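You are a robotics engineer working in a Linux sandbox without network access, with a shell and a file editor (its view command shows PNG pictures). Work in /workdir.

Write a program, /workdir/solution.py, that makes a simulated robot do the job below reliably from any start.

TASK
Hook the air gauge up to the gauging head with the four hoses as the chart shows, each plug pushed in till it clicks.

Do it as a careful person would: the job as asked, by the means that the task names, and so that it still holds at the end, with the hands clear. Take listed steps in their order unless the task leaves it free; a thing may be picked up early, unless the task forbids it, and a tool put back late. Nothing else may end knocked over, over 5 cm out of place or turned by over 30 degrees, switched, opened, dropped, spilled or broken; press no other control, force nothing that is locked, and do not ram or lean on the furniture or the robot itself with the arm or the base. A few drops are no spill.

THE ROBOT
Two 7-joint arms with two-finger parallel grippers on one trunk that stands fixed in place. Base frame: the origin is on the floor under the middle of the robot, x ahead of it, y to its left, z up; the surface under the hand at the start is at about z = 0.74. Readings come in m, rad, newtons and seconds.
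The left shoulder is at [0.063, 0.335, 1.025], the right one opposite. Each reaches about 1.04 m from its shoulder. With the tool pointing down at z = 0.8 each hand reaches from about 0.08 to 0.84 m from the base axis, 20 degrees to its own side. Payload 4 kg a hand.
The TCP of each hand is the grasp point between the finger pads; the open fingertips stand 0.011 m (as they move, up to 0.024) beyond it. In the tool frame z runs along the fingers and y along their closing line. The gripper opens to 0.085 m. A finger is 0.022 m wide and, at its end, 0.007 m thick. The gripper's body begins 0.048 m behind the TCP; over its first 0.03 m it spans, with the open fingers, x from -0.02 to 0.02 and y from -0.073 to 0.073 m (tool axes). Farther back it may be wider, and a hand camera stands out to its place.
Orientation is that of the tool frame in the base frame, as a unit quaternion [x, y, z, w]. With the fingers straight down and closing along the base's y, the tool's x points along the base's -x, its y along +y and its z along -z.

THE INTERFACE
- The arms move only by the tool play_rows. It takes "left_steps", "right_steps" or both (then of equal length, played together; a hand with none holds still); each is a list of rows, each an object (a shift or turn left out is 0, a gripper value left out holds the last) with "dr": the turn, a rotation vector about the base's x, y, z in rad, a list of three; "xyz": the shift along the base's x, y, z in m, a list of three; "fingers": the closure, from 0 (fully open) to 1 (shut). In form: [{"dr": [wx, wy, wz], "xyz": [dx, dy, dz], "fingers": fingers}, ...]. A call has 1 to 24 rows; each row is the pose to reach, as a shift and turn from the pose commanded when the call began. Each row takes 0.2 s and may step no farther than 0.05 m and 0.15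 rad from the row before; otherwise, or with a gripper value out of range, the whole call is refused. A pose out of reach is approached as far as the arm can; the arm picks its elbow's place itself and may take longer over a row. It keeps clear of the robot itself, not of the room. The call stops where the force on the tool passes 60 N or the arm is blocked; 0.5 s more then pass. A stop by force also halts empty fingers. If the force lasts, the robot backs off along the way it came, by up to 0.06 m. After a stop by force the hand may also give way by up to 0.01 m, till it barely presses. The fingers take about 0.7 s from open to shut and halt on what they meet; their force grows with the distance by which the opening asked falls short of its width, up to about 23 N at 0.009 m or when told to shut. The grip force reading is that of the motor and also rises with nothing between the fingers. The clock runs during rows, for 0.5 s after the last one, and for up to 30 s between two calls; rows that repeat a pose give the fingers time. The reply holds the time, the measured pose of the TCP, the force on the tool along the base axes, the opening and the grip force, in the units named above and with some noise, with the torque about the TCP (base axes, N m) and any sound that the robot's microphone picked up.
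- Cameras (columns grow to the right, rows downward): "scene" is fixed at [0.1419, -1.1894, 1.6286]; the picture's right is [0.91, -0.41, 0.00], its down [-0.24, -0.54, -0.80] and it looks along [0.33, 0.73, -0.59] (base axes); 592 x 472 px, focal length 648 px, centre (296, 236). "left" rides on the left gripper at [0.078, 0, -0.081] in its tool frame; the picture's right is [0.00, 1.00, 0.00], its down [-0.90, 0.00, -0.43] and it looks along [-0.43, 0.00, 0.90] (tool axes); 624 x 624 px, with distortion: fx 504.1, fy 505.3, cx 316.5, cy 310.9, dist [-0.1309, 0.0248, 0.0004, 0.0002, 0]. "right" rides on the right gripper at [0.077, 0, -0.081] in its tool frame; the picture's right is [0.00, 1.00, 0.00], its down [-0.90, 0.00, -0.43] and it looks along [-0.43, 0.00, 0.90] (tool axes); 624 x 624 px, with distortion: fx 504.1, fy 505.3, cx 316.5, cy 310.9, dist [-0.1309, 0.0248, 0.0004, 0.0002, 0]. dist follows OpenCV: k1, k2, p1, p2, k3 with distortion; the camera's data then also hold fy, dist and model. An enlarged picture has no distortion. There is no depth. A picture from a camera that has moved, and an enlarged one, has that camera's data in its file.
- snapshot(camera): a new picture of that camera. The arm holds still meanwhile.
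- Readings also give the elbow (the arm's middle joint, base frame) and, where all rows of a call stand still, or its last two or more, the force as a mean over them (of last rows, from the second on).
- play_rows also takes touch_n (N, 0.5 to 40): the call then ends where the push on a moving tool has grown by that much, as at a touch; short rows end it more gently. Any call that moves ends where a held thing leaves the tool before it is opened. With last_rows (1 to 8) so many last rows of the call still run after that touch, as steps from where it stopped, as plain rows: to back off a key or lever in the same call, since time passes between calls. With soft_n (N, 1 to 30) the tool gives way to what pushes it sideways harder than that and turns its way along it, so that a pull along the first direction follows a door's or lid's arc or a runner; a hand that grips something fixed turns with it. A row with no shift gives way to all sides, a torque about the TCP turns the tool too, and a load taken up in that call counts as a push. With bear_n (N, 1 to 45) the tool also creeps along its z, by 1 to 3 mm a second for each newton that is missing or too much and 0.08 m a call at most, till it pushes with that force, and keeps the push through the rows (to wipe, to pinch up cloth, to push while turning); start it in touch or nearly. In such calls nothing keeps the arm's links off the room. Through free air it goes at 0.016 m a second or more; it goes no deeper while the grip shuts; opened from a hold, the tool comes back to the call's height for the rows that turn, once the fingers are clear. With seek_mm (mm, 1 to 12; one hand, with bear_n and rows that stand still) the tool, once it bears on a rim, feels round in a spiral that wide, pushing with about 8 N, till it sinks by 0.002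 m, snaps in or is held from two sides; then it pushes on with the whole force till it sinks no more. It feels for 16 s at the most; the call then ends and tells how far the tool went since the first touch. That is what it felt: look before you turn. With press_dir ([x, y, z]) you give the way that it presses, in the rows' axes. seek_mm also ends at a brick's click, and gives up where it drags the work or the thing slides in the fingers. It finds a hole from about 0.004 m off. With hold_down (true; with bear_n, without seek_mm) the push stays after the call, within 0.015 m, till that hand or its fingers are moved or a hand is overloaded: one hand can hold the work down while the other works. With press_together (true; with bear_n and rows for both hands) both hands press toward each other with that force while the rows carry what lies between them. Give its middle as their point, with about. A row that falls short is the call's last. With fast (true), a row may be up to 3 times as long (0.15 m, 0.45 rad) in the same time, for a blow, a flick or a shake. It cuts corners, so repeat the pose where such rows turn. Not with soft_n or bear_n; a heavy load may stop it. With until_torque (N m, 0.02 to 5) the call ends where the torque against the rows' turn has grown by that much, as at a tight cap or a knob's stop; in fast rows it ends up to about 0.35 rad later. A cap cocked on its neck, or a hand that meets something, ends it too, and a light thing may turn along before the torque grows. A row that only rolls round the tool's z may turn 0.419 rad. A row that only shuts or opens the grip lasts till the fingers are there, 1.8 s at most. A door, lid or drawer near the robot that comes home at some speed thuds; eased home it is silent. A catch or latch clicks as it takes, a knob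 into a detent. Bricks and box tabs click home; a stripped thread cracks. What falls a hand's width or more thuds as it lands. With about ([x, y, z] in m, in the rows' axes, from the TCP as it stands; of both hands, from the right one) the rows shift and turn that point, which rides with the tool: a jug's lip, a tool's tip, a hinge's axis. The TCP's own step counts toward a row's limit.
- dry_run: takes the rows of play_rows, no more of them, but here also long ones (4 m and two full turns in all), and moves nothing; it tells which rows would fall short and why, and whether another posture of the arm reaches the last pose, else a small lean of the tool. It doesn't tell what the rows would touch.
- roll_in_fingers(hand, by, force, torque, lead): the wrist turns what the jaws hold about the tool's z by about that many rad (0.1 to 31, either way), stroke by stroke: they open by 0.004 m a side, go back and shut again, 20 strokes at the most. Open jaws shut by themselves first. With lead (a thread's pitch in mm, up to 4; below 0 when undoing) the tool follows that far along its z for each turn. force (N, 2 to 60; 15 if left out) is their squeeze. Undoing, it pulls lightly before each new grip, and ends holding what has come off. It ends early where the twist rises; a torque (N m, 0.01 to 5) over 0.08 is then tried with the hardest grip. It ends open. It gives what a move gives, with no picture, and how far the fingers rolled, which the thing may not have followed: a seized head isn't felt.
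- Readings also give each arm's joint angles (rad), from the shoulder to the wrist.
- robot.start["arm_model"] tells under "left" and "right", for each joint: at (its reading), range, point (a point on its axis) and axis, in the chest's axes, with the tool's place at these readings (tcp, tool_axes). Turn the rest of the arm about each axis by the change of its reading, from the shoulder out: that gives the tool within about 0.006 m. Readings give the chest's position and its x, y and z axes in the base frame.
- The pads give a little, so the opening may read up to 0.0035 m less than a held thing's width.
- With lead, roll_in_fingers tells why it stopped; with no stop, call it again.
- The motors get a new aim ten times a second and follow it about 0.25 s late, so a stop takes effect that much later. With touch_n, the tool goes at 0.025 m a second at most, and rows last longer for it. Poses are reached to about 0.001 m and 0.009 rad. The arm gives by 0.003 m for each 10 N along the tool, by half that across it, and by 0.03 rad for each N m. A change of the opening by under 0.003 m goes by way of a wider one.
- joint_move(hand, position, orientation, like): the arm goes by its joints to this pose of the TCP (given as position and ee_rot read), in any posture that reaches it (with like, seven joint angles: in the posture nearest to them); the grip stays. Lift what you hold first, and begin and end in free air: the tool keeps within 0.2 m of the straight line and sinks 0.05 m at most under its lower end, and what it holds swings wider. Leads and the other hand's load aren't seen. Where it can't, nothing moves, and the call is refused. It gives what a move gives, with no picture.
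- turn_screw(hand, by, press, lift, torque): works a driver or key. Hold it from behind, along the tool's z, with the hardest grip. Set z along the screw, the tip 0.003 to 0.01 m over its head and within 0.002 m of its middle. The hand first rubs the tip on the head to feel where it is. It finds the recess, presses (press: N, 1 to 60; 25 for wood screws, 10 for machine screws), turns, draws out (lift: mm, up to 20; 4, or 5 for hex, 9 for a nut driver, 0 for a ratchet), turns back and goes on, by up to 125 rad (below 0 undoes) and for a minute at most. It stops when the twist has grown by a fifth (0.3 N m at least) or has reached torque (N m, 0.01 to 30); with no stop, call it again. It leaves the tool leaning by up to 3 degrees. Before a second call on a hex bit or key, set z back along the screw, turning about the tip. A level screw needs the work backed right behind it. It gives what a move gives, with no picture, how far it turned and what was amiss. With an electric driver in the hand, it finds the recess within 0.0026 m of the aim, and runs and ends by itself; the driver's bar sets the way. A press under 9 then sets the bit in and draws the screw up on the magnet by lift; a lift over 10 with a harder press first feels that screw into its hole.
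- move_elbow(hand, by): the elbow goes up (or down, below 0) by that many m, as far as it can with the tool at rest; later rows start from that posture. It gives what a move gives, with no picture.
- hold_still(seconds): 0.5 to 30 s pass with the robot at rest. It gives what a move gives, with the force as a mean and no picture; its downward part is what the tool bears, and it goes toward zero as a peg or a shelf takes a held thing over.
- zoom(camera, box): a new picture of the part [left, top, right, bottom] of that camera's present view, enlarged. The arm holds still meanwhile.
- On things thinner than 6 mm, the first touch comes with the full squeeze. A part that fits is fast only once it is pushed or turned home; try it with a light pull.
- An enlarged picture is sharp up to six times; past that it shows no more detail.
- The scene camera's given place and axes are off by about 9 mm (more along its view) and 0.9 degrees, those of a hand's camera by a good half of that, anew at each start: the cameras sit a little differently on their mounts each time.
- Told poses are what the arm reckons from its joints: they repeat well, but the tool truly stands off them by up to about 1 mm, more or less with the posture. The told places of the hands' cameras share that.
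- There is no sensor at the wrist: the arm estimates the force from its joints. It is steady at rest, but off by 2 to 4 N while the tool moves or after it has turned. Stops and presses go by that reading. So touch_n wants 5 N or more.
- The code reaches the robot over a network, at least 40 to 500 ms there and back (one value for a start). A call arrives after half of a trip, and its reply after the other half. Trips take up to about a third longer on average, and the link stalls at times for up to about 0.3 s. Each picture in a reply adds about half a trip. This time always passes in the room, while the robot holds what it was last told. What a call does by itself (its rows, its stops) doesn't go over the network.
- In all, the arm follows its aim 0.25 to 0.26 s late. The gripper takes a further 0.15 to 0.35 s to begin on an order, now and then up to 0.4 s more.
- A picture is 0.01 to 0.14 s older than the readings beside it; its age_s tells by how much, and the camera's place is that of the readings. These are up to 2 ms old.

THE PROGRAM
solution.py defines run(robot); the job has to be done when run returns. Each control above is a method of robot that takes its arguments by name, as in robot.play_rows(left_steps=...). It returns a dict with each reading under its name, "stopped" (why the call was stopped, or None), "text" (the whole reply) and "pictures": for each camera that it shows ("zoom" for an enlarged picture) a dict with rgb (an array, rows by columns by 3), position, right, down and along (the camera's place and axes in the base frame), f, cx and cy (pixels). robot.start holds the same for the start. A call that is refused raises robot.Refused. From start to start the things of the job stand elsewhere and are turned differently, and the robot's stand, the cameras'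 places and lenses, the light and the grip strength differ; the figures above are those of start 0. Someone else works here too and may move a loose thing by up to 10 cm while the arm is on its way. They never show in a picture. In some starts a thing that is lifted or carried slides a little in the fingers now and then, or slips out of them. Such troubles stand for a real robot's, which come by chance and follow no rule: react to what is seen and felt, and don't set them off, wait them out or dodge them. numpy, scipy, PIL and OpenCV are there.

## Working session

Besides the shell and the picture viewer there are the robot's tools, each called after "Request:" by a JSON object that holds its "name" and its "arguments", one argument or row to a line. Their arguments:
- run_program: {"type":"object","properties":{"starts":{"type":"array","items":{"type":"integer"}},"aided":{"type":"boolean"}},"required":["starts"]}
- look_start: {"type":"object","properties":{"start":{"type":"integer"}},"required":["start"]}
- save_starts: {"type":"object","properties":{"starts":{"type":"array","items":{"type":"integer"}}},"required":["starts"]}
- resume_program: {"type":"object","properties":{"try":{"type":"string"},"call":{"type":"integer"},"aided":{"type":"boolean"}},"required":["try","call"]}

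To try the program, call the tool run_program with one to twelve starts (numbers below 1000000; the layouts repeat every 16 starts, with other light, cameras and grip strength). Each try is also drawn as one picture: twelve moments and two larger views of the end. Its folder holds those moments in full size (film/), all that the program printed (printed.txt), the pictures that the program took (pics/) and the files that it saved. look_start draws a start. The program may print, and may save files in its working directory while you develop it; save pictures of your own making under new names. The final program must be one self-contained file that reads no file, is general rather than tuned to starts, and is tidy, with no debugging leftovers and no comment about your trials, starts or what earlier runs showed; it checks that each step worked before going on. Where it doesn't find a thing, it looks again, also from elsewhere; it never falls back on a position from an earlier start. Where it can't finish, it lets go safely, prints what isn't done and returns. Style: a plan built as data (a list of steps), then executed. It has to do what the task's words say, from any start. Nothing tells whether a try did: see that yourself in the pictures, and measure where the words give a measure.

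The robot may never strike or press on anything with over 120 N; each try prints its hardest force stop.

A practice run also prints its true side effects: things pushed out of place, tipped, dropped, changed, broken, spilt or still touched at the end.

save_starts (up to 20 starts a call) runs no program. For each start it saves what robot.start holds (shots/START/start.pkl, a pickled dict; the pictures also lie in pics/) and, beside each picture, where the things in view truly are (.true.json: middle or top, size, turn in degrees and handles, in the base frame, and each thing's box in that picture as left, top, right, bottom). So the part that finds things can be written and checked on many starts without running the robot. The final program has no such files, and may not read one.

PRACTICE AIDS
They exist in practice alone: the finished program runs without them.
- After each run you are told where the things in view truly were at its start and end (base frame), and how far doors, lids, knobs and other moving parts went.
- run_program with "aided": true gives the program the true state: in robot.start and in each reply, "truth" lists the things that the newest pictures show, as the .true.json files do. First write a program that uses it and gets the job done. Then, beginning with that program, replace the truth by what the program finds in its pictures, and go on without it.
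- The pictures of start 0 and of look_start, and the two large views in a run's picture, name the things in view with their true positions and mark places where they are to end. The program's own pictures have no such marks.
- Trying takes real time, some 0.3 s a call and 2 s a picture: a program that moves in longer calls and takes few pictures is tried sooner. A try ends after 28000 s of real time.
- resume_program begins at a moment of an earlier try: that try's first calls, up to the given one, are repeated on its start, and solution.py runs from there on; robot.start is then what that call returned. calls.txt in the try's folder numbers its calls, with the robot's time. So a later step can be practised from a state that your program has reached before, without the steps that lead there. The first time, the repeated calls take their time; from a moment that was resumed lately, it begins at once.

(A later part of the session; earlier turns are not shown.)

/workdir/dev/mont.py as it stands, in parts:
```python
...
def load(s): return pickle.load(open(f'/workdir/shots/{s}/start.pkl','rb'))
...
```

View /workdir/dev/a.png

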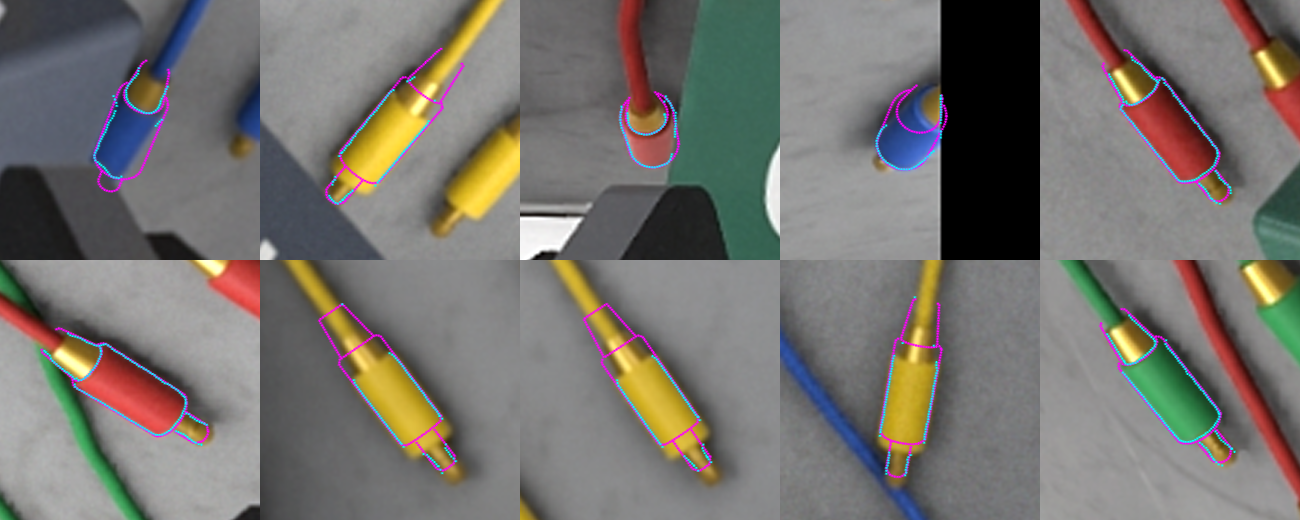

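```bash
cd /workdir && ls -la . src dev runs | head -80 && cat src/a_base.py
```

```text
.:
total 40
drwxr-xr-x  8 agent agent 4096 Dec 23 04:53 .
drwxr-xr-x 22 root  root  4096 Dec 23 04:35 ..
drwxr-xr-x  2 agent agent 4096 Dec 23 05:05 dev
drwxr-xr-x  2 agent agent 4096 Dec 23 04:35 pics
drwxr-xr-x 15 agent agent 4096 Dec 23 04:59 runs
drwxr-xr-x 18 agent agent 4096 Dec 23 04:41 shots
-rw-r--r--  1 agent agent 7327 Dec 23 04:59 solution.py
drwxr-xr-x  2 agent agent 4096 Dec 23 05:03 src
drwxr-xr-x  3 agent agent 4096 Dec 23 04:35 start0

dev:
total 23648
drwxr-xr-x 2 agent agent    4096 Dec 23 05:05 .
drwxr-xr-x 8 agent agent    4096 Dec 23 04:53 ..
-rw-r--r-- 1 agent agent  794515 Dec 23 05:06 a.png
-rw-r--r-- 1 agent agent    2107 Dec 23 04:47 base.py
-rw-r--r-- 1 agent agent    4065 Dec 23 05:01 cal.pkl
-rw-r--r-- 1 agent agent    1472 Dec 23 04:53 collect.py
-rw-r--r-- 1 agent agent    2631 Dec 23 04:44 geo1.py
-rw-r--r-- 1 agent agent    1982 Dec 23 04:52 geo2.py
-rw-r--r-- 1 agent agent 2084267 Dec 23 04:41 m_left_0.png
-rw-r--r-- 1 agent agent 1980115 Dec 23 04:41 m_left_12.png
-rw-r--r-- 1 agent agent 1894398 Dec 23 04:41 m_left_4.png
-rw-r--r-- 1 agent agent 2062193 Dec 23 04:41 m_left_8.png
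-rw-r--r-- 1 agent agent 2049830 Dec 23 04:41 m_right_0.png
-rw-r--r-- 1 agent agent 1937579 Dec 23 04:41 m_right_12.png
-rw-r--r-- 1 agent agent 2086030 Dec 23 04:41 m_right_4.png
-rw-r--r-- 1 agent agent 2027425 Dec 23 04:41 m_right_8.png
-rw-r--r-- 1 agent agent 1862376 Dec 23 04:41 m_scene_0.png
-rw-r--r-- 1 agent agent 1820795 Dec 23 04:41 m_scene_12.png
-rw-r--r-- 1 agent agent 1807615 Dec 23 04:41 m_scene_4.png
-rw-r--r-- 1 agent agent 1728495 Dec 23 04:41 m_scene_8.png
-rw-r--r-- 1 agent agent     451 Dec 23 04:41 mont.py
-rw-r--r-- 1 agent agent     791 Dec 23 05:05 ov.py
-rw-r--r-- 1 agent agent     619 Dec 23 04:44 show.py
-rw-r--r-- 1 agent agent    1998 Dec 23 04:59 t1.py
-rw-r--r-- 1 agent agent    1808 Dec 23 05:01 t_cal.py
-rw-r--r-- 1 agent agent    2480 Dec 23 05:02 t_col.py
-rw-r--r-- 1 agent agent    1689 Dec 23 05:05 t_plug.py

runs:
total 60
drwxr-xr-x 15 agent agent 4096 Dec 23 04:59 .
drwxr-xr-x  8 agent agent 4096 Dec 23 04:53 ..
drwxr-xr-x  4 agent agent 4096 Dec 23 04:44 002_start0
drwxr-xr-x  4 agent agent 4096 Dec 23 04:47 003_start0
drwxr-xr-x  4 agent agent 4096 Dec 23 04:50 004_start0
drwxr-xr-x  4 agent agent 4096 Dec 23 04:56 005_start1
drwxr-xr-x  4 agent agent 4096 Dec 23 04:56 005_start11
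drwxr-xr-x  4 agent agent 4096 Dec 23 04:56 005_start13
drwxr-xr-x  4 agent agent 4096 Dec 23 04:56 005_start2
drwxr-xr-x  4 agent agent 4096 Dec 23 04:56 005_start3
drwxr-xr-x  4 agent agent 4096 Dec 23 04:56 005_start5
drwxr-xr-x  4 agent agent 4096 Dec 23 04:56 005_start6
drwxr-xr-x  4 agent agent 4096 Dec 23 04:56 005_start8
drwxr-xr-x  4 agent agent 4096 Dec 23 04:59 006_start1
drwxr-xr-x  4 agent agent 4096 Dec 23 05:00 007_start1

src:
total 32
drwxr-xr-x 2 agent agent 4096 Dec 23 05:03 .
drwxr-xr-x 8 agent agent 4096 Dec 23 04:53 ..
-rw-r--r-- 1 agent agent 3204 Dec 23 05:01 a_base.py
-rw-r--r-- 1 agent agent 5737 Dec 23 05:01 b_ports.py
-rw-r--r-- 1 agent agent 9112 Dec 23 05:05 c_plugs.py
import cv2
import numpy as np
from scipy.optimize import least_squares, linear_sum_assignment
from scipy.spatial.transform import Rotation as Rot

UP = np.array([0.0, 0.0, 1.0])
BENCH_Z = 0.74
PORT_HEIGHT, PORT_PITCH, RING_RADIUS, BORE_RADIUS = 0.040, 0.050, 0.009, 0.004
SIDE = {"left": 1.0, "right": -1.0}


def unit(v):
    return np.asarray(v, float) / np.linalg.norm(v)


def heading(yaw):
    return np.array([np.cos(yaw), np.sin(yaw), 0.0])


def tool_axes(yaw=0.0, lean=0.0, roll=0.0):
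    """Fingers down, then leaning ahead, rolled about the heading and turned to that heading."""
    return Rot.from_euler("ZXY", [yaw, roll, -lean]).as_matrix() @ np.diag([-1.0, 1.0, -1.0])


class View:
    """A picture with its camera, corrected by the mounting error (shift, turn) found for it."""

    def __init__(self, picture, mount, gain):
        self.rgb = picture["rgb"].astype(np.float32) * np.float32(gain)
        self.told_at = np.asarray(picture["position"], float)
        self.told_axes = np.array([picture["right"], picture["down"], picture["along"]], float).T
        self.focal = np.array([picture["f"], picture.get("fy", picture["f"])], float)
        self.centre = np.array([picture["cx"], picture["cy"]], float)
        self.dist = np.asarray(picture.get("dist", np.zeros(5)), float)
        self.set_mount(mount)

    def set_mount(self, mount):
        self.at = self.told_at + self.told_axes @ mount[:3]
        self.axes = self.told_axes @ Rot.from_rotvec(mount[3:]).as_matrix()

    def project(self, points):
        q = (np.asarray(points, float) - self.at) @ self.axes
        depth = np.maximum(q[..., 2], 1e-4)
        x, y = np.clip(q[..., 0] / depth, -1.3, 1.3), np.clip(q[..., 1] / depth, -1.3, 1.3)
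        k1, k2, p1, p2, k3 = self.dist
        r2 = x * x + y * y
        gain = 1 + r2 * (k1 + r2 * (k2 + r2 * k3))
        return np.stack([x * gain + 2 * p1 * x * y + p2 * (r2 + 2 * x * x),
                         y * gain + p1 * (r2 + 2 * y * y) + 2 * p2 * x * y], -1) * self.focal + self.centre

    def rays(self, pixels):
        flat = (np.asarray(pixels, float).reshape(-1, 1, 2) - self.centre) / self.focal
        flat = cv2.undistortPointsIter(flat, np.eye(3), self.dist, None, None, (3, 30, 1e-10)).reshape(-1, 2)
        return np.c_[flat, np.ones(len(flat))] @ self.axes.T

    def on_level(self, pixels, z):
        rays = self.rays(pixels)
        return self.at + rays * ((z - self.at[2]) / np.minimum(rays[:, 2], -1e-6))[:, None]

    def shows(self, points, margin=0):
        pixels = self.project(points)
        return np.all((pixels >= margin) & (pixels <= np.array(self.rgb.shape[1::-1]) - 1 - margin), -1)

    def sample(self, pixels, image=None):
        pixels = np.asarray(pixels, np.float32)
        return cv2.remap(self.rgb if image is None else image, pixels[..., 0], pixels[..., 1], cv2.INTER_LINEAR)

    def patch(self, origin, across, down, half, step, image=None):
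        """The plane through origin, seen square on."""
        a, b = np.meshgrid(np.arange(-half[0], half[0] + 1) * step, np.arange(-half[1], half[1] + 1) * step)
        return self.sample(self.project(origin + a[..., None] * across + b[..., None] * down), image)
```

```bash
cd /workdir && cat src/b_ports.py
```

```text
def hue_and_saturation(rgb):
    hsv = cv2.cvtColor(np.float32(rgb), cv2.COLOR_RGB2HSV)
    return hsv[..., 0], hsv[..., 1], hsv[..., 2]


def grey_gain(rgb):
    """Channel gains that take the colour cast out of a picture that shows mostly grey bench."""
    _, saturation, value = hue_and_saturation(rgb)
    grey = np.median(rgb[(saturation < 0.3) & (value > np.percentile(value, 35))], axis=0)
    return grey.mean() / grey


class Box:
    """An instrument, placed by the middle of its row of ports and the heading into them."""

    def __init__(self, name, middle, yaw):
        self.name, self.middle, self.yaw = name, np.asarray(middle, float), yaw

    @property
    def inward(self):
        return heading(self.yaw)

    @property
    def leftward(self):
        return heading(self.yaw + np.pi / 2)

    def port(self, index):
        return self.middle + self.leftward * PORT_PITCH * (1.5 - index)


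def ring_blobs(view):
    """Rough places of brass rings with a dark bore, each with the instrument that its surround tells."""
    smooth = cv2.GaussianBlur(view.rgb, (0, 0), 0.8)
    hue, saturation, value = hue_and_saturation(smooth)
    mask = ((hue > 20) & (hue < 75) & (saturation > 0.33) & (value > 25)).astype(np.uint8)
    found = []
    for contour in cv2.findContours(mask, cv2.RETR_EXTERNAL, cv2.CHAIN_APPROX_NONE)[0]:
        if len(contour) < 20:
            continue
        centre, size, angle = cv2.fitEllipse(contour)
        place = view.on_level(centre, BENCH_Z + PORT_HEIGHT)[0]
        width = max(size) / view.focal[0] * ((place - view.at) @ view.axes[:, 2])
        if not (0.013 < width < 0.026 and abs(cv2.contourArea(contour) / (np.pi * size[0] * size[1] / 4) - 1) < 0.12):
            continue
        turn = np.linspace(0, 2 * np.pi, 24, endpoint=False)
        rim = (np.c_[np.cos(turn), np.sin(turn)] * size / 2) @ Rot.from_euler("z", -angle, True).as_matrix()[:2, :2]
        bore, ring, face = np.median(view.sample(centre + np.multiply.outer([0.1, 0.7, 1.5], rim), smooth), axis=1)
        if bore[0] < 0.75 * ring[0]:
            found.append(("head" if face[1] > 1.15 * face[0] and face[1] > 1.05 * face[2] else "gauge", place))
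    return found


def find_boxes(view):
    """The instruments of which all four ports show."""
    blobs, boxes = ring_blobs(view), {}
    for name in ("gauge", "head"):
        points = sorted((p for n, p in blobs if n == name), key=lambda p: -p[1])
        for i, first in enumerate(points):
            for last in points[i + 3:]:
                row = [first + (last - first) * k / 3 for k in range(4)]
                if abs(np.linalg.norm(last - first) - 3 * PORT_PITCH) < 0.015 and all(
                        min(np.linalg.norm(p - q) for p in points) < 0.004 for q in row):
                    boxes[name] = Box(name, (first + last) / 2, np.arctan2(last[0] - first[0], first[1] - last[1]))
    return boxes


def best_match(image, template):
    """Offset (pixels) of the template from the image's middle, and how well it fits there."""
    score = cv2.matchTemplate(np.float32(image), np.float32(template), cv2.TM_CCOEFF_NORMED)
    row, column = np.unravel_index(np.argmax(score), score.shape)
    if not (0 < row < score.shape[0] - 1 and 0 < column < score.shape[1] - 1):
        return np.zeros(2), 0.0
    peak = [i + 0.5 * (a - c) / min(a - 2 * b + c, -1e-9) for i, (a, b, c) in
            ((column, score[row, column - 1:column + 2]), (row, score[row - 1:row + 2, column]))]
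    return np.array(peak) - (np.array(score.shape[::-1]) - 1) / 2, float(score[row, column])


def locate_ring(view, box, index, reach=0.012):
    """Where on the instrument's face the port's ring shows, or None if it is hidden."""
    step, half = 0.00025, 46
    if not view.shows(box.port(index), 20):
        return None
    face = view.patch(box.port(index), -box.leftward, -UP, [half + int(reach / step)] * 2, step)
    radius = np.hypot(*np.mgrid[-half:half + 1, -half:half + 1]) * step
    template = cv2.GaussianBlur(np.float32((radius < RING_RADIUS) & (radius > BORE_RADIUS)), (0, 0), 2)
    offset, score = best_match(face[..., 0] - face[..., 2], template)
    return box.port(index) - step * (offset[0] * box.leftward + offset[1] * UP) if score > 0.85 else None


def ring_sightings(view, boxes):
    places = [(box.name, i, locate_ring(view, box, i)) for box in boxes.values() for i in range(4)]
    return [(name, i, view.project(place)) for name, i, place in places if place is not None]


def adjust(views, boxes, mount):
    """Fits the camera's mounting error and the instruments' places to the rings seen in all views."""
    sightings = [ring_sightings(view, boxes) for view in views]
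    names = list(boxes)
    start = np.concatenate([np.r_[boxes[n].middle[:2], boxes[n].yaw] for n in names])

    def unpack(x):
        places = (start + x[7:7 + len(start)]).reshape(-1, 3)
        return {n: Box(n, np.r_[p[:2], BENCH_Z + PORT_HEIGHT + x[6]], p[2]) for n, p in zip(names, places)}

    def misfit(x):
        fitted, slack = unpack(x), x[7 + len(start):].reshape(-1, 3)
        errors = [x[:3] / 0.006, x[3:6] / 0.01, x[6:7] / 0.001, x[7:7 + len(start)] / 0.1, slack.ravel() / 0.0004]
        for view, seen, shift in zip(views, sightings, slack):
            view.set_mount(x[:6])
            errors += [(view.project(fitted[n].port(i) + shift) - pixel) / 0.25 for n, i, pixel in seen]
        return np.concatenate(errors)

    fit = least_squares(misfit, np.r_[mount, np.zeros(1 + len(start) + 3 * len(views))],
                        x_scale=0.001, loss="soft_l1", f_scale=2.0)
    misfit(fit.x)
    spread = np.sqrt(np.diag(np.linalg.inv(fit.jac.T @ fit.jac))[:3]).max()
    return fit.x[:6], unpack(fit.x), spread, fit, sightings
```

```bash
cd /workdir && cat src/c_plugs.py && cat dev/t_plug.py dev/ov.py dev/base.py dev/show.py
```

```text
HUES = {"red": 2.0, "yellow": 48.0, "green": 138.0, "blue": 222.0, "brass": 45.0}
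EDGE_INSET = 0.4  # pixels by which blur draws a coloured edge inward
COLOURS = ("red", "yellow", "green", "blue")
PLUG_RADIUS, HOSE_RADIUS, SHOULDER, TIP = 0.007, 0.00275, 0.015, 0.027
# Stacked solids of revolution, as (material, [(place along the axis, radius), ...]), from the body's middle.
PLUG_PARTS = (
    ("hose", [(-0.040, HOSE_RADIUS), (-0.027, HOSE_RADIUS)]),
    ("brass", [(-0.027, 0.0039), (-0.015, 0.0055)]),
    ("body", [(-0.015, 0.006), (-0.014, PLUG_RADIUS), (0.014, PLUG_RADIUS), (SHOULDER, 0.006)]),
    ("brass", [(SHOULDER, 0.00315), (0.0255, 0.00315), (TIP, 0.002)]),
)
# Probe points (along, sideways, toward the camera) for the rough search, by what should show there.
PROBES = {
    "body": [(s, t, 4) for s in (-10, -4, 2, 8) for t in (-4.5, 0, 4.5)] + [(12, 0, 7), (-12, 0, 7)],
    "brass": [(-18, -3, 4), (-18, 3, 4), (-18, 0, 5), (-23, 0, 4), (22, 0, 3), (24, 0, 3)],
    "hose": [(-32, 0, 2), (-37, 0, 2)],
    "beside": [(s, t, 0) for s in (-8, 0, 8) for t in (-10, 10)] + [(23, -6, 0), (23, 6, 0), (-31, -7, 0), (-31, 7, 0)],
    "ahead": [(36, 0, 0), (36, -3, 0), (36, 3, 0), (41, 0, 0)],
}


def likeness(rgb, colour):
    """How much each pixel looks like that colour, from 0 to 1."""
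    hue, saturation, value = hue_and_saturation(rgb)
    off = np.abs((hue - HUES[colour] + 180) % 360 - 180)
    return (np.clip((16 - off) / 6, 0, 1) * np.clip((saturation - 0.27) / 0.16, 0, 1)
            * np.clip((value - 14) / 12, 0, 1))


class Plug:
    """A plug's pose: the middle of its body, and axes (toward the tip, sideways, up) as columns."""

    def __init__(self, colour, centre, axes):
        self.colour, self.centre, self.axes = colour, np.asarray(centre, float), axes

    @property
    def axis(self):
        return self.axes[:, 0]

    @property
    def yaw(self):
        return np.arctan2(self.axis[1], self.axis[0])

    def moved(self, x):
        """Shifted along, sideways and up, then yawed and pitched by x."""
        return Plug(self.colour, self.centre + self.axes @ x[:3], self.axes @ Rot.from_euler("ZY", x[3:5]).as_matrix())

    def carried(self, shift, turn):
        return Plug(self.colour, shift + turn @ self.centre, turn @ self.axes)


def level_plug(colour, centre, yaw):
    return Plug(colour, centre, Rot.from_euler("z", yaw).as_matrix())


def probe_scores(view, colour, centres, axes):
    """For many poses at once: how well the colours round each agree with a plug's, up to 1."""
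    toward = view.at - centres
    toward -= axes * np.sum(toward * axes, 1, keepdims=True)
    toward /= np.linalg.norm(toward, axis=1, keepdims=True)
    frames = np.stack([axes, np.cross(toward, axes), toward], 1)
    seen = {}
    for name, points in PROBES.items():
        rgb = view.sample(view.project(centres[:, None] + np.array(points) / 1000 @ frames))
        seen[name] = likeness(rgb, "brass" if name == "brass" else colour).mean(1)
    return (0.4 * seen["body"] + 0.3 * seen["brass"] + 0.3 * seen["hose"]) * seen["body"] \
        - 0.5 * seen["beside"] - 0.2 * seen["ahead"]


def outline(view, plug):
    """Points of the plug's visible edges (plug frame), their outward picture normals, and which are brass."""
    turn = np.linspace(0, 2 * np.pi, 48, endpoint=False)
    camera_along = (view.at - plug.centre) @ plug.axis
    nearest_first = sorted(PLUG_PARTS, key=lambda p: max(p[1][0][0] - camera_along, camera_along - p[1][-1][0]))
    scale = view.focal[0] / np.linalg.norm(plug.centre - view.at)
    covers, points, normals, brass = [], [], [], []
    for material, profile in nearest_first:
        model = np.vstack([np.c_[np.full(len(turn), s), r * np.cos(turn), r * np.sin(turn)] for s, r in profile])
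        pixels = view.project(plug.centre + model @ plug.axes.T).astype(np.float32)
        hull = cv2.convexHull(pixels, returnPoints=False).ravel()
        loop = np.r_[hull, hull[0]]
        run = np.r_[0, np.cumsum(np.linalg.norm(np.diff(pixels[loop], axis=0), axis=1))]
        for at in np.arange(0, run[-1], 0.0008 * scale) if material != "hose" else ():
            k = np.searchsorted(run, at, "right") - 1
            a, b, part = loop[k], loop[k + 1], (at - run[k]) / (run[k + 1] - run[k])
            pixel = pixels[a] + part * (pixels[b] - pixels[a])
            if all(cv2.pointPolygonTest(c, (float(pixel[0]), float(pixel[1])), True) < -0.0004 * scale for c in covers):
                normal = unit((pixels[b] - pixels[a])[::-1] * [1, -1])
                points.append(model[a] + part * (model[b] - model[a]))
                normals.append(normal * np.sign(normal @ (pixel - pixels[hull].mean(0))))
                brass.append(material == "brass")
        covers.append(pixels[hull])
    return np.array(points), np.array(normals), np.array(brass), scale


def find_edges(view, plug, reach):
    """Looks along each outline normal, up to reach (m), for where the part's colour ends."""
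    points, normals, brass, scale = outline(view, plug)
    pixels = view.project(plug.centre + points @ plug.axes.T)
    step, gap = max(0.5, 0.00012 * scale), 4
    count = max(3, int(reach * scale / step))
    offsets = np.arange(-count - gap, count + gap + 1) * step
    rgb = view.sample(pixels[:, None] + offsets[:, None] * normals[:, None])
    rgb = cv2.GaussianBlur(rgb, (7, 1), 1.2)
    inside = np.where(brass[:, None], likeness(rgb, "brass"), likeness(rgb, plug.colour))
    ends = np.clip(inside[:, :-2 * gap] - inside[:, 2 * gap:], 0, 1)
    chroma = rgb - rgb.mean(2, keepdims=True)
    slope = np.linalg.norm(np.gradient(chroma, axis=1), axis=2)[:, gap:-gap]
    rows = np.arange(len(points))
    best = np.clip(np.argmax(slope * np.minimum(ends, 0.5), 1), 1, 2 * count - 1)
    a, b, c = slope[rows, best - 1], slope[rows, best], slope[rows, best + 1]
    offset = (best - count + np.clip(0.5 * (a - c) / np.minimum(a - 2 * b + c, -1e-6), -1, 1)) * step
    found = (ends[rows, best] > 0.3) & (np.abs(offset) < (count - 0.5) * step)
    return points[found], normals[found], (pixels + offset[:, None] * normals)[found], scale, len(points)


def fit_plug(views, guess, slack):
    """Refines a plug's pose on its edges. slack: how far each of Plug.moved's numbers may be off."""
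    x, agreement = np.zeros(6), 0.0
    for reach in (0.002, 0.0015, 0.001, 0.0008, 0.0006):
        edges = [find_edges(view, guess.moved(x), reach) for view in views]

        def misfit(y):
            plug, inset = guess.moved(y), y[5] + EDGE_INSET
            return np.concatenate([(np.sum((view.project(plug.centre + points @ plug.axes.T) - pixels) * normals, 1)
                                    - inset) / max(0.5, 0.00012 * scale)
                                   for view, (points, normals, pixels, scale, _) in zip(views, edges)]
                                  + [y / np.r_[slack, 0.2]])

        def loss(z):
            robust = np.arange(len(z)) < len(z) - 6
            return np.where(robust, [np.log1p(z), 1 / (1 + z), -1 / (1 + z) ** 2], [z, 1 + 0 * z, 0 * z])

        fit = least_squares(misfit, x, x_scale=[1e-3] * 3 + [0.05] * 2 + [1], loss=loss, f_scale=reach / 0.0005)
        x, agreement = fit.x, np.sum(np.abs(fit.fun[:-6]) < 2) / sum(e[4] for e in edges)
    plug = guess.moved(x)
    plug.inset = x[5] + EDGE_INSET
    return plug, agreement


def lying_plugs(view, colour, near=None):
    """Plugs of that colour that lie on or just over the bench, the clearest first."""
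    level = BENCH_Z + PLUG_RADIUS
    middle, half = (np.r_[near[:2], level], 130) if near is not None else (np.r_[view.at[0] + 0.15, view.at[1], level], 420)
    plan = view.patch(middle, np.array([1.0, 0, 0]), np.array([0, 1.0, 0]), (half, half), 0.001)
    mask = (likeness(cv2.GaussianBlur(plan, (0, 0), 0.8), colour) > 0.5).astype(np.uint8)
    count, _, stats, spots = cv2.connectedComponentsWithStats(
        (cv2.distanceTransform(mask, cv2.DIST_L2, 5) > 4.6).astype(np.uint8))
    yaws, along, aside = (g.ravel() for g in np.meshgrid(np.radians(np.arange(0, 360, 6)),
                                                         np.arange(-10, 11, 2) / 1000, np.arange(-3, 4, 1.5) / 1000))
    axes = np.c_[np.cos(yaws), np.sin(yaws), 0 * yaws]
    shifts = along[:, None] * axes + aside[:, None] * np.cross(UP, axes)
    rough = []
    for label in range(1, count):
        area = stats[label, cv2.CC_STAT_AREA]
        if not 12 < area < 1200:
            continue
        centres = middle + np.r_[spots[label] - half, 0] / 1000 + shifts
        scores = probe_scores(view, colour, centres, axes)
        best = np.argmax(scores)
        if scores[best] > 0.45:
            rough.append((scores[best], level_plug(colour, centres[best], yaws[best])))
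    plugs = []
    for score, guess in sorted(rough, key=lambda r: -r[0]):
        plug, agreement = fit_plug([view], guess, np.array([0.01, 0.01, 0.001, 0.1, 0.02]))
        plug.score, plug.agreement = score, agreement
        if agreement > 0.35 and all(np.linalg.norm(plug.centre - p.centre) > 0.01 for p in plugs):
            plugs.append(plug)
    return plugs
import pickle,time,glob
exec(open('src/a_base.py').read()+open('src/b_ports.py').read()+open('src/c_plugs.py').read()+open('dev/ov.py').read())
np.set_printoptions(suppress=True,linewidth=200,precision=1)
cal=pickle.load(open('dev/cal.pkl','rb')); E=[]; bad=[]; false=[]; miss=0
for s in [1,2,3,5,6,8,11,13]:
    log=pickle.load(open(f'runs/005_start{s}/log.pkl','rb'))
    T={(t['name'],tuple(t['centre'])):t for e in log for t in e[2]['truth'] if 'plug' in t['name']}
    for k,(tag,h,r,last) in enumerate(log):
        v=View(r['pictures'][h],*cal[s,h][:2]); t0=time.time(); hit=set()
        for c in COLOURS:
            for p in lying_plugs(v,c):
                if not v.shows(p.centre+np.outer([-0.04,0.04],p.axis),2).all(): continue
                key=min((k for k in T if k[0].startswith(c)),key=lambda k:np.linalg.norm(k[1]-p.centre)); t=T[key]
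                e=(p.centre-t['centre'])*1000; dy=(np.degrees(p.yaw)-(t['yaw']+90 if t['yaw']<0 else t['yaw']-90)+180)%360-180
                if np.linalg.norm(e)>20: false.append((p.score,p.agreement,p.centre[0]))
                elif np.linalg.norm(e)>6 or abs(dy)>6: bad.append(overlay(v,p))
                else: E.append(np.r_[p.axes.T@e,dy,np.degrees(np.arcsin(p.axis[2])),p.score*100,p.agreement*100,p.inset]); hit.add(key)
        if tag=='top':
            for t in r['truth']:
                if 'plug' in t['name'] and (t['name'],tuple(t['centre'])) not in hit and v.shows(t['centre'],60): miss+=1
E=np.array(E); print(len(E),'bad',len(bad),'miss',miss,'false',len(false)); print(np.percentile(E,[0,5,50,95,100],axis=0)); print((np.array(sorted(false)[::-1][:8])*100).T)
if bad: sheet(bad[::max(1,len(bad)//10)][:10],5)
def overlay(v,p,size=260,half=0.04):
    c=v.project(p.centre); r=half*v.focal[0]/np.linalg.norm(p.centre-v.at); k=size/(2*r)
    M=np.array([[k,0,size/2-k*c[0]],[0,k,size/2-k*c[1]]]); im=cv2.warpAffine(np.clip(v.rgb*1.2,0,255).astype(np.uint8),M,(size,size),flags=cv2.INTER_CUBIC)
    pts=outline(v,p)[0]
    for q in v.project(p.centre+pts@p.axes.T)*k+M[:,2]: cv2.circle(im,(int(q[0]*16),int(q[1]*16)),10,(255,0,255),-1,cv2.LINE_AA,4)
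    for q in find_edges(v,p,0.0008)[2]*k+M[:,2]: cv2.circle(im,(int(q[0]*16),int(q[1]*16)),8,(0,255,255),-1,cv2.LINE_AA,4)
    return im
def sheet(ims,cols,name='dev/a.png'):
    ims=list(ims)
    while len(ims)%cols: ims.append(np.zeros_like(ims[0]))
    cv2.imwrite(name,np.vstack([np.hstack(ims[i:i+cols]) for i in range(0,len(ims),cols)])[:,:,::-1])
import numpy as np, pickle, time
from scipy.spatial.transform import Rotation as Rot
DOWN=np.array([[-1.,0,0],[0,1,0],[0,0,-1]])
def tool(yaw=0,pitch=0,roll=0):
    # yaw about z; pitch>0: fingers point forward; roll about heading
    return Rot.from_euler('z',yaw).as_matrix()@Rot.from_euler('x',roll).as_matrix()@Rot.from_euler('y',-pitch).as_matrix()@DOWN
class Bot:
    def __init__(s,robot):
        s.r=robot; s.last=robot.start; s.log=[]
    def pose(s,h):
        return np.array(s.last[h+'_position']),Rot.from_quat(s.last[h+'_ee_rot']).as_matrix()
    def rows(s,h,p,R,fingers=None,step=0.04,astep=0.12):
        p0,R0=s.pose(h)
        if R is None: R=R0
        dp=np.array(p)-p0; dr=Rot.from_matrix(R@R0.T).as_rotvec()
        n=max(1,int(np.ceil(max(np.linalg.norm(dp)/step,np.linalg.norm(dr)/astep))))
        rows=[{'xyz':(dp*(i+1)/n).tolist(),'dr':(dr*(i+1)/n).tolist()} for i in range(n)]
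        if fingers is not None:
            for r in rows: r['fingers']=fingers
        return rows
    def move(s,h,p,R=None,fingers=None,step=0.04,astep=0.12,**kw):
        while True:
            rows=s.rows(h,p,R,fingers,step,astep)
            s.last=s.r.play_rows(**{h+'_steps':rows[:24]},**kw)
            if len(rows)<=24 or s.last['stopped']: break
        if s.last['stopped']: print('STOP',s.last['stopped'])
        return s.last
    def grip(s,h,f,n=1):
        s.last=s.r.play_rows(**{h+'_steps':[{'fingers':f}]*n}); return s.last
    def snap(s,h,box=None,tag=''):
        r=s.r.snapshot(camera=h) if box is None else s.r.zoom(camera=h,box=box)
        s.log.append((tag,h,r,s.last))
        return r
    def save(s,name='log.pkl'):
        pickle.dump(s.log,open(name,'wb'))
def brief(r,h):
    extra=[l[:150] for l in r['text'].split('\n') if not l.startswith(('left_','right_','chest','t:','stopped')) and 'joints allow' not in l]
    print(r['t'],r[h+'_position'],r[h+'_ft_force'],r[h+'_wrist_torque'],r[h+'_opening'],r[h+'_grip_force'],(r['stopped'] or '')[:60],extra)
def tr(r,name):
    print([(t['centre'],t.get('yaw'),t.get('tilt')) for t in r['truth'] if t['name'] in name])
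import sys,cv2,numpy as np,glob
# usage: show.py out cols size files...
out=sys.argv[1]; cols=int(sys.argv[2]); size=int(sys.argv[3]); fs=sys.argv[4:]
ims=[]
for f in fs:
    im=cv2.imread(f); s=size/max(im.shape[:2]); im=cv2.resize(im,None,fx=s,fy=s,interpolation=cv2.INTER_AREA if s<1 else cv2.INTER_CUBIC)
    c=np.zeros((size,size,3),np.uint8); c[:im.shape[0],:im.shape[1]]=im[:size,:size]
    cv2.putText(c,f.split('/')[-1][:-4],(3,14),0,0.5,(0,255,255),1); ims.append(c)
while len(ims)%cols: ims.append(np.zeros_like(ims[0]))
cv2.imwrite(out,np.vstack([np.hstack(ims[i:i+cols]) for i in range(0,len(ims),cols)]))
```

```bash
cd /workdir && cat dev/geo2.py dev/collect.py && ls runs/004_start0/pics runs/005_start6/pics && python -c "
import json
t=json.load(open(sorted(__import__('glob').glob('shots/0/pics/*scene*.true.json'))[0]))
print(json.dumps(t)[:3500])"
```

```text
import pickle,numpy as np,cv2
from scipy.spatial.transform import Rotation as Rot
cal=np.array([0.0051,0.0007,0.0082,-0.0107,-0.0037,-0.0019])
def cam(p):
    Rc=np.array([p['right'],p['down'],p['along']]).T
    return p['position']+Rc@cal[:3],Rc@Rot.from_rotvec(cal[3:]).as_matrix()
def proj(p,P):
    c,R=cam(p); q=(np.asarray(P,float)-c)@R; x=q[...,0]/q[...,2]; y=q[...,1]/q[...,2]
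    k=p.get('dist',[0]*5); r2=x*x+y*y; g=1+k[0]*r2+k[1]*r2*r2
    return np.stack([p['f']*(x*g+2*k[2]*x*y+k[3]*(r2+2*x*x))+p['cx'],p.get('fy',p['f'])*(y*g+k[2]*(r2+2*y*y)+2*k[3]*x*y)+p['cy']],-1)
def rect(p,o,u,v,w,h,res):
    a,b=np.meshgrid(np.arange(w)*res,np.arange(h)*res)
    P=o+a[...,None]*u+b[...,None]*v; uv=proj(p,P).astype(np.float32)
    return cv2.remap(p['rgb'],uv[...,0],uv[...,1],cv2.INTER_LINEAR)
def pic(e): return list(e[2]['pictures'].values())[0]
if __name__=='__main__':
    log=pickle.load(open('runs/002_start0/log.pkl','rb'))
    p=pic(log[11]); a=np.radians(27); n=np.array([np.cos(a),np.sin(a),0]); s=np.array([-n[1],n[0],0])
    im=rect(p,np.array([0.493,-0.443,0.747])-0.04*n+0.015*s,n,-s,1600,600,0.00005)
    for i in range(0,1600,100):
        cv2.line(im,(i,0),(i,600),(255,255,255),1); cv2.putText(im,str(i//20-40),(i+2,15),0,0.5,(255,255,255),1)
    for i in range(0,600,20): cv2.line(im,(0,i),(1600 if i%100==0 else 10,i),(255,255,255),1)
    ims=[im]
    row=[]
    for e,o,a in [(log[4],[0.555,-0.167,0.782],-11),(log[6],[0.5335,0.0673,0.782],-2.8)]:
        p=pic(e); a=np.radians(a); s=np.array([-np.sin(a),np.cos(a),0]); z=np.array([0,0,1.])
        im=rect(p,np.array(o)+0.12*s+0.075*z,-s,-z,800,420,0.0003)
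        for i in range(-110,120,10): cv2.line(im,(int(400+i/0.3),0),(int(400+i/0.3),10 if i%50 else 420),(255,0,255),1)
        for i in range(-40,80,10): cv2.line(im,(0,int(250-i/0.3)),(10 if i%50 else 800,int(250-i/0.3)),(255,0,255),1)
        row.append(im)
    ims.append(np.hstack(row))
    cv2.imwrite('dev/a.png',np.vstack(ims)[:,:,::-1])
import pickle
def run(robot):
    b=Bot(robot); log=[]
    def tool2(y,l,r): return tool_axes(y,l,r)
    truth={t['name']:t for t in robot.start['truth']}
    def go(h,p,R):
        b.move(h,p,R); b.last=robot.play_rows(**{h+'_steps':[{}]*2})
        if np.linalg.norm(np.array(b.last[h+'_position'])-p)>0.005: print('short',h,p,b.last[h+'_position'])
    def snap(h,tag,box=None):
        r=b.snap(h,box,tag)
        for t in r['truth']: truth[t['name']]=t
    for h in SIDE:
        p=b.pose(h)[0]; b.move(h,[0.33,p[1],max(p[2],1.1)])
    for h,s in SIDE.items(): b.move(h,[0.33,0.38*s,1.1],tool2(0,0,0))
    for h,s in SIDE.items():
        go(h,[0.36,0.08*s,0.98],tool2(0,0.35,0)); snap(h,'first')
        t=truth['air gauge' if h=='left' else 'gauging head']; yaw=np.radians(t['yaw']+90)
        face=np.r_[t['centre'][:2],0.78]-0.07*heading(yaw)
        for dy,lean,roll,dist in [(0,0.0,0,0.24),(0.55,0.3,0,0.26),(0,0.65,0,0.25),(-0.55,0.3,0,0.26),(0,0.3,0.35*s,0.26),(0,0.3,-0.35*s,0.26)]:
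            R=tool2(yaw+dy,lean,roll)
            look=R@unit([-0.5,0,0.87]); p=face-dist*look-R@np.array([0.078,0,-0.081])
            go(h,p,R); snap(h,'cal')
        go(h,[0.36,0.2*s,1.05],tool2(0,0,0))
        go(h,[0.42,0.36*s,1.08],tool2(0,0,0)); snap(h,'top')
        if h=='right':
            go(h,[0.5,-0.3,1.08],tool2(0,0.5,0)); snap(h,'chart')
        go(h,[0.58,0.42*s,1.08],tool2(0,0,0)); snap(h,'top')
        go(h,[0.33,0.38*s,1.1],tool2(0,0,0))
    b.save()
runs/004_start0/pics:
000_left.json
000_left.png
000_right.json
000_right.png
000_scene.json
000_scene.png
010_zoom.json
010_zoom.png
014_right.json
014_right.png
015_zoom.json
015_zoom.png
029_right.json
029_right.png
031_zoom.json
031_zoom.png
043_zoom.json
043_zoom.png

runs/005_start6/pics:
000_left.json
000_left.png
000_right.json
000_right.png
000_scene.json
000_scene.png
008_left.json
008_left.png
012_left.json
012_left.png
016_left.json
016_left.png
019_left.json
019_left.png
023_left.json
023_left.png
026_left.json
026_left.png
030_left.json
030_left.png
036_left.json
036_left.png
039_left.json
039_left.png
046_right.json
046_right.png
049_right.json
049_right.png
053_right.json
053_right.png
056_right.json
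056_right.png
060_right.json
060_right.png
063_right.json
063_right.png
067_right.json
067_right.png
073_right.json
073_right.png
076_right.json
076_right.png
080_right.json
080_right.png
{"time_s": 0.0, "things": [{"name": "red hose", "centre": [0.54, -0.318, 0.743], "corners": [[0.435, -0.311, 0.742], [0.648, -0.384, 0.747], [0.666, -0.323, 0.747], [0.466, -0.261, 0.742]], "top_z": 0.747, "box": [240, 281, 358, 317]}, {"name": "red plug", "centre": [0.689, -0.329, 0.747], "size": [0.014, 0.014, 0.051], "yaw": -107.0, "tilt": 90, "foot_top_z": [0.74, 0.754], "box": [351, 277, 376, 285]}, {"name": "red plug", "centre": [0.67, -0.391, 0.747], "size": [0.014, 0.014, 0.051], "yaw": -107.0, "tilt": 90, "foot_top_z": [0.74, 0.754], "box": [357, 298, 383, 306]}, {"name": "blue hose", "centre": [0.493, 0.311, 0.743], "corners": [[0.39, 0.313, 0.742], [0.408, 0.261, 0.742], [0.62, 0.312, 0.747], [0.603, 0.374, 0.747]], "top_z": 0.747, "box": [142, 140, 226, 177]}, {"name": "blue plug", "centre": [0.626, 0.38, 0.747], "size": [0.014, 0.014, 0.051], "yaw": -75.0, "tilt": 90, "foot_top_z": [0.74, 0.754], "box": [212, 134, 225, 142]}, {"name": "blue plug", "centre": [0.643, 0.318, 0.747], "size": [0.014, 0.014, 0.051], "yaw": -75.0, "tilt": 90, "foot_top_z": [0.74, 0.754]}, {"name": "yellow hose", "centre": [0.344, 0.225, 0.744], "corners": [[0.239, 0.225, 0.74], [0.257, 0.18, 0.742], [0.471, 0.222, 0.747], [0.457, 0.285, 0.748]], "top_z": 0.748, "box": [90, 165, 183, 207]}, {"name": "yellow plug", "centre": [0.479, 0.29, 0.747], "size": [0.014, 0.014, 0.051], "yaw": -76.0, "tilt": 88, "foot_top_z": [0.739, 0.756], "box": [170, 159, 188, 167]}, {"name": "yellow plug", "centre": [0.494, 0.227, 0.747], "size": [0.014, 0.014, 0.051], "yaw": -77.0, "tilt": 90, "foot_top_z": [0.74, 0.754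], "box": [182, 169, 200, 178]}, {"name": "green hose", "centre": [0.378, -0.539, 0.743], "corners": [[0.277, -0.571, 0.742], [0.304, -0.609, 0.742], [0.501, -0.511, 0.747], [0.472, -0.454, 0.747]], "top_z": 0.747, "box": [208, 354, 321, 459]}, {"name": "green plug", "centre": [0.493, -0.443, 0.747], "size": [0.014, 0.014, 0.051], "yaw": -63.0, "tilt": 90, "foot_top_z": [0.74, 0.754], "box": [289, 338, 309, 357]}, {"name": "green plug", "centre": [0.522, -0.5, 0.747], "size": [0.014, 0.014, 0.051], "yaw": -63.0, "tilt": 90, "foot_top_z": [0.74, 0.754], "box": [318, 354, 338, 374]}, {"name": "gauging head", "centre": [0.622, -0.178, 0.816], "size": [0.21, 0.14, 0.153], "yaw": -101.0, "tilt": 0, "foot_top_z": [0.74, 0.893], "box": [261, 180, 349, 285]}, {"name": "air gauge", "centre": [0.601, 0.065, 0.9], "size": [0.21, 0.14, 0.32], "yaw": -93.0, "tilt": 0, "foot_top_z": [0.74, 1.06], "box": [212, 55, 294, 226]}]}
```

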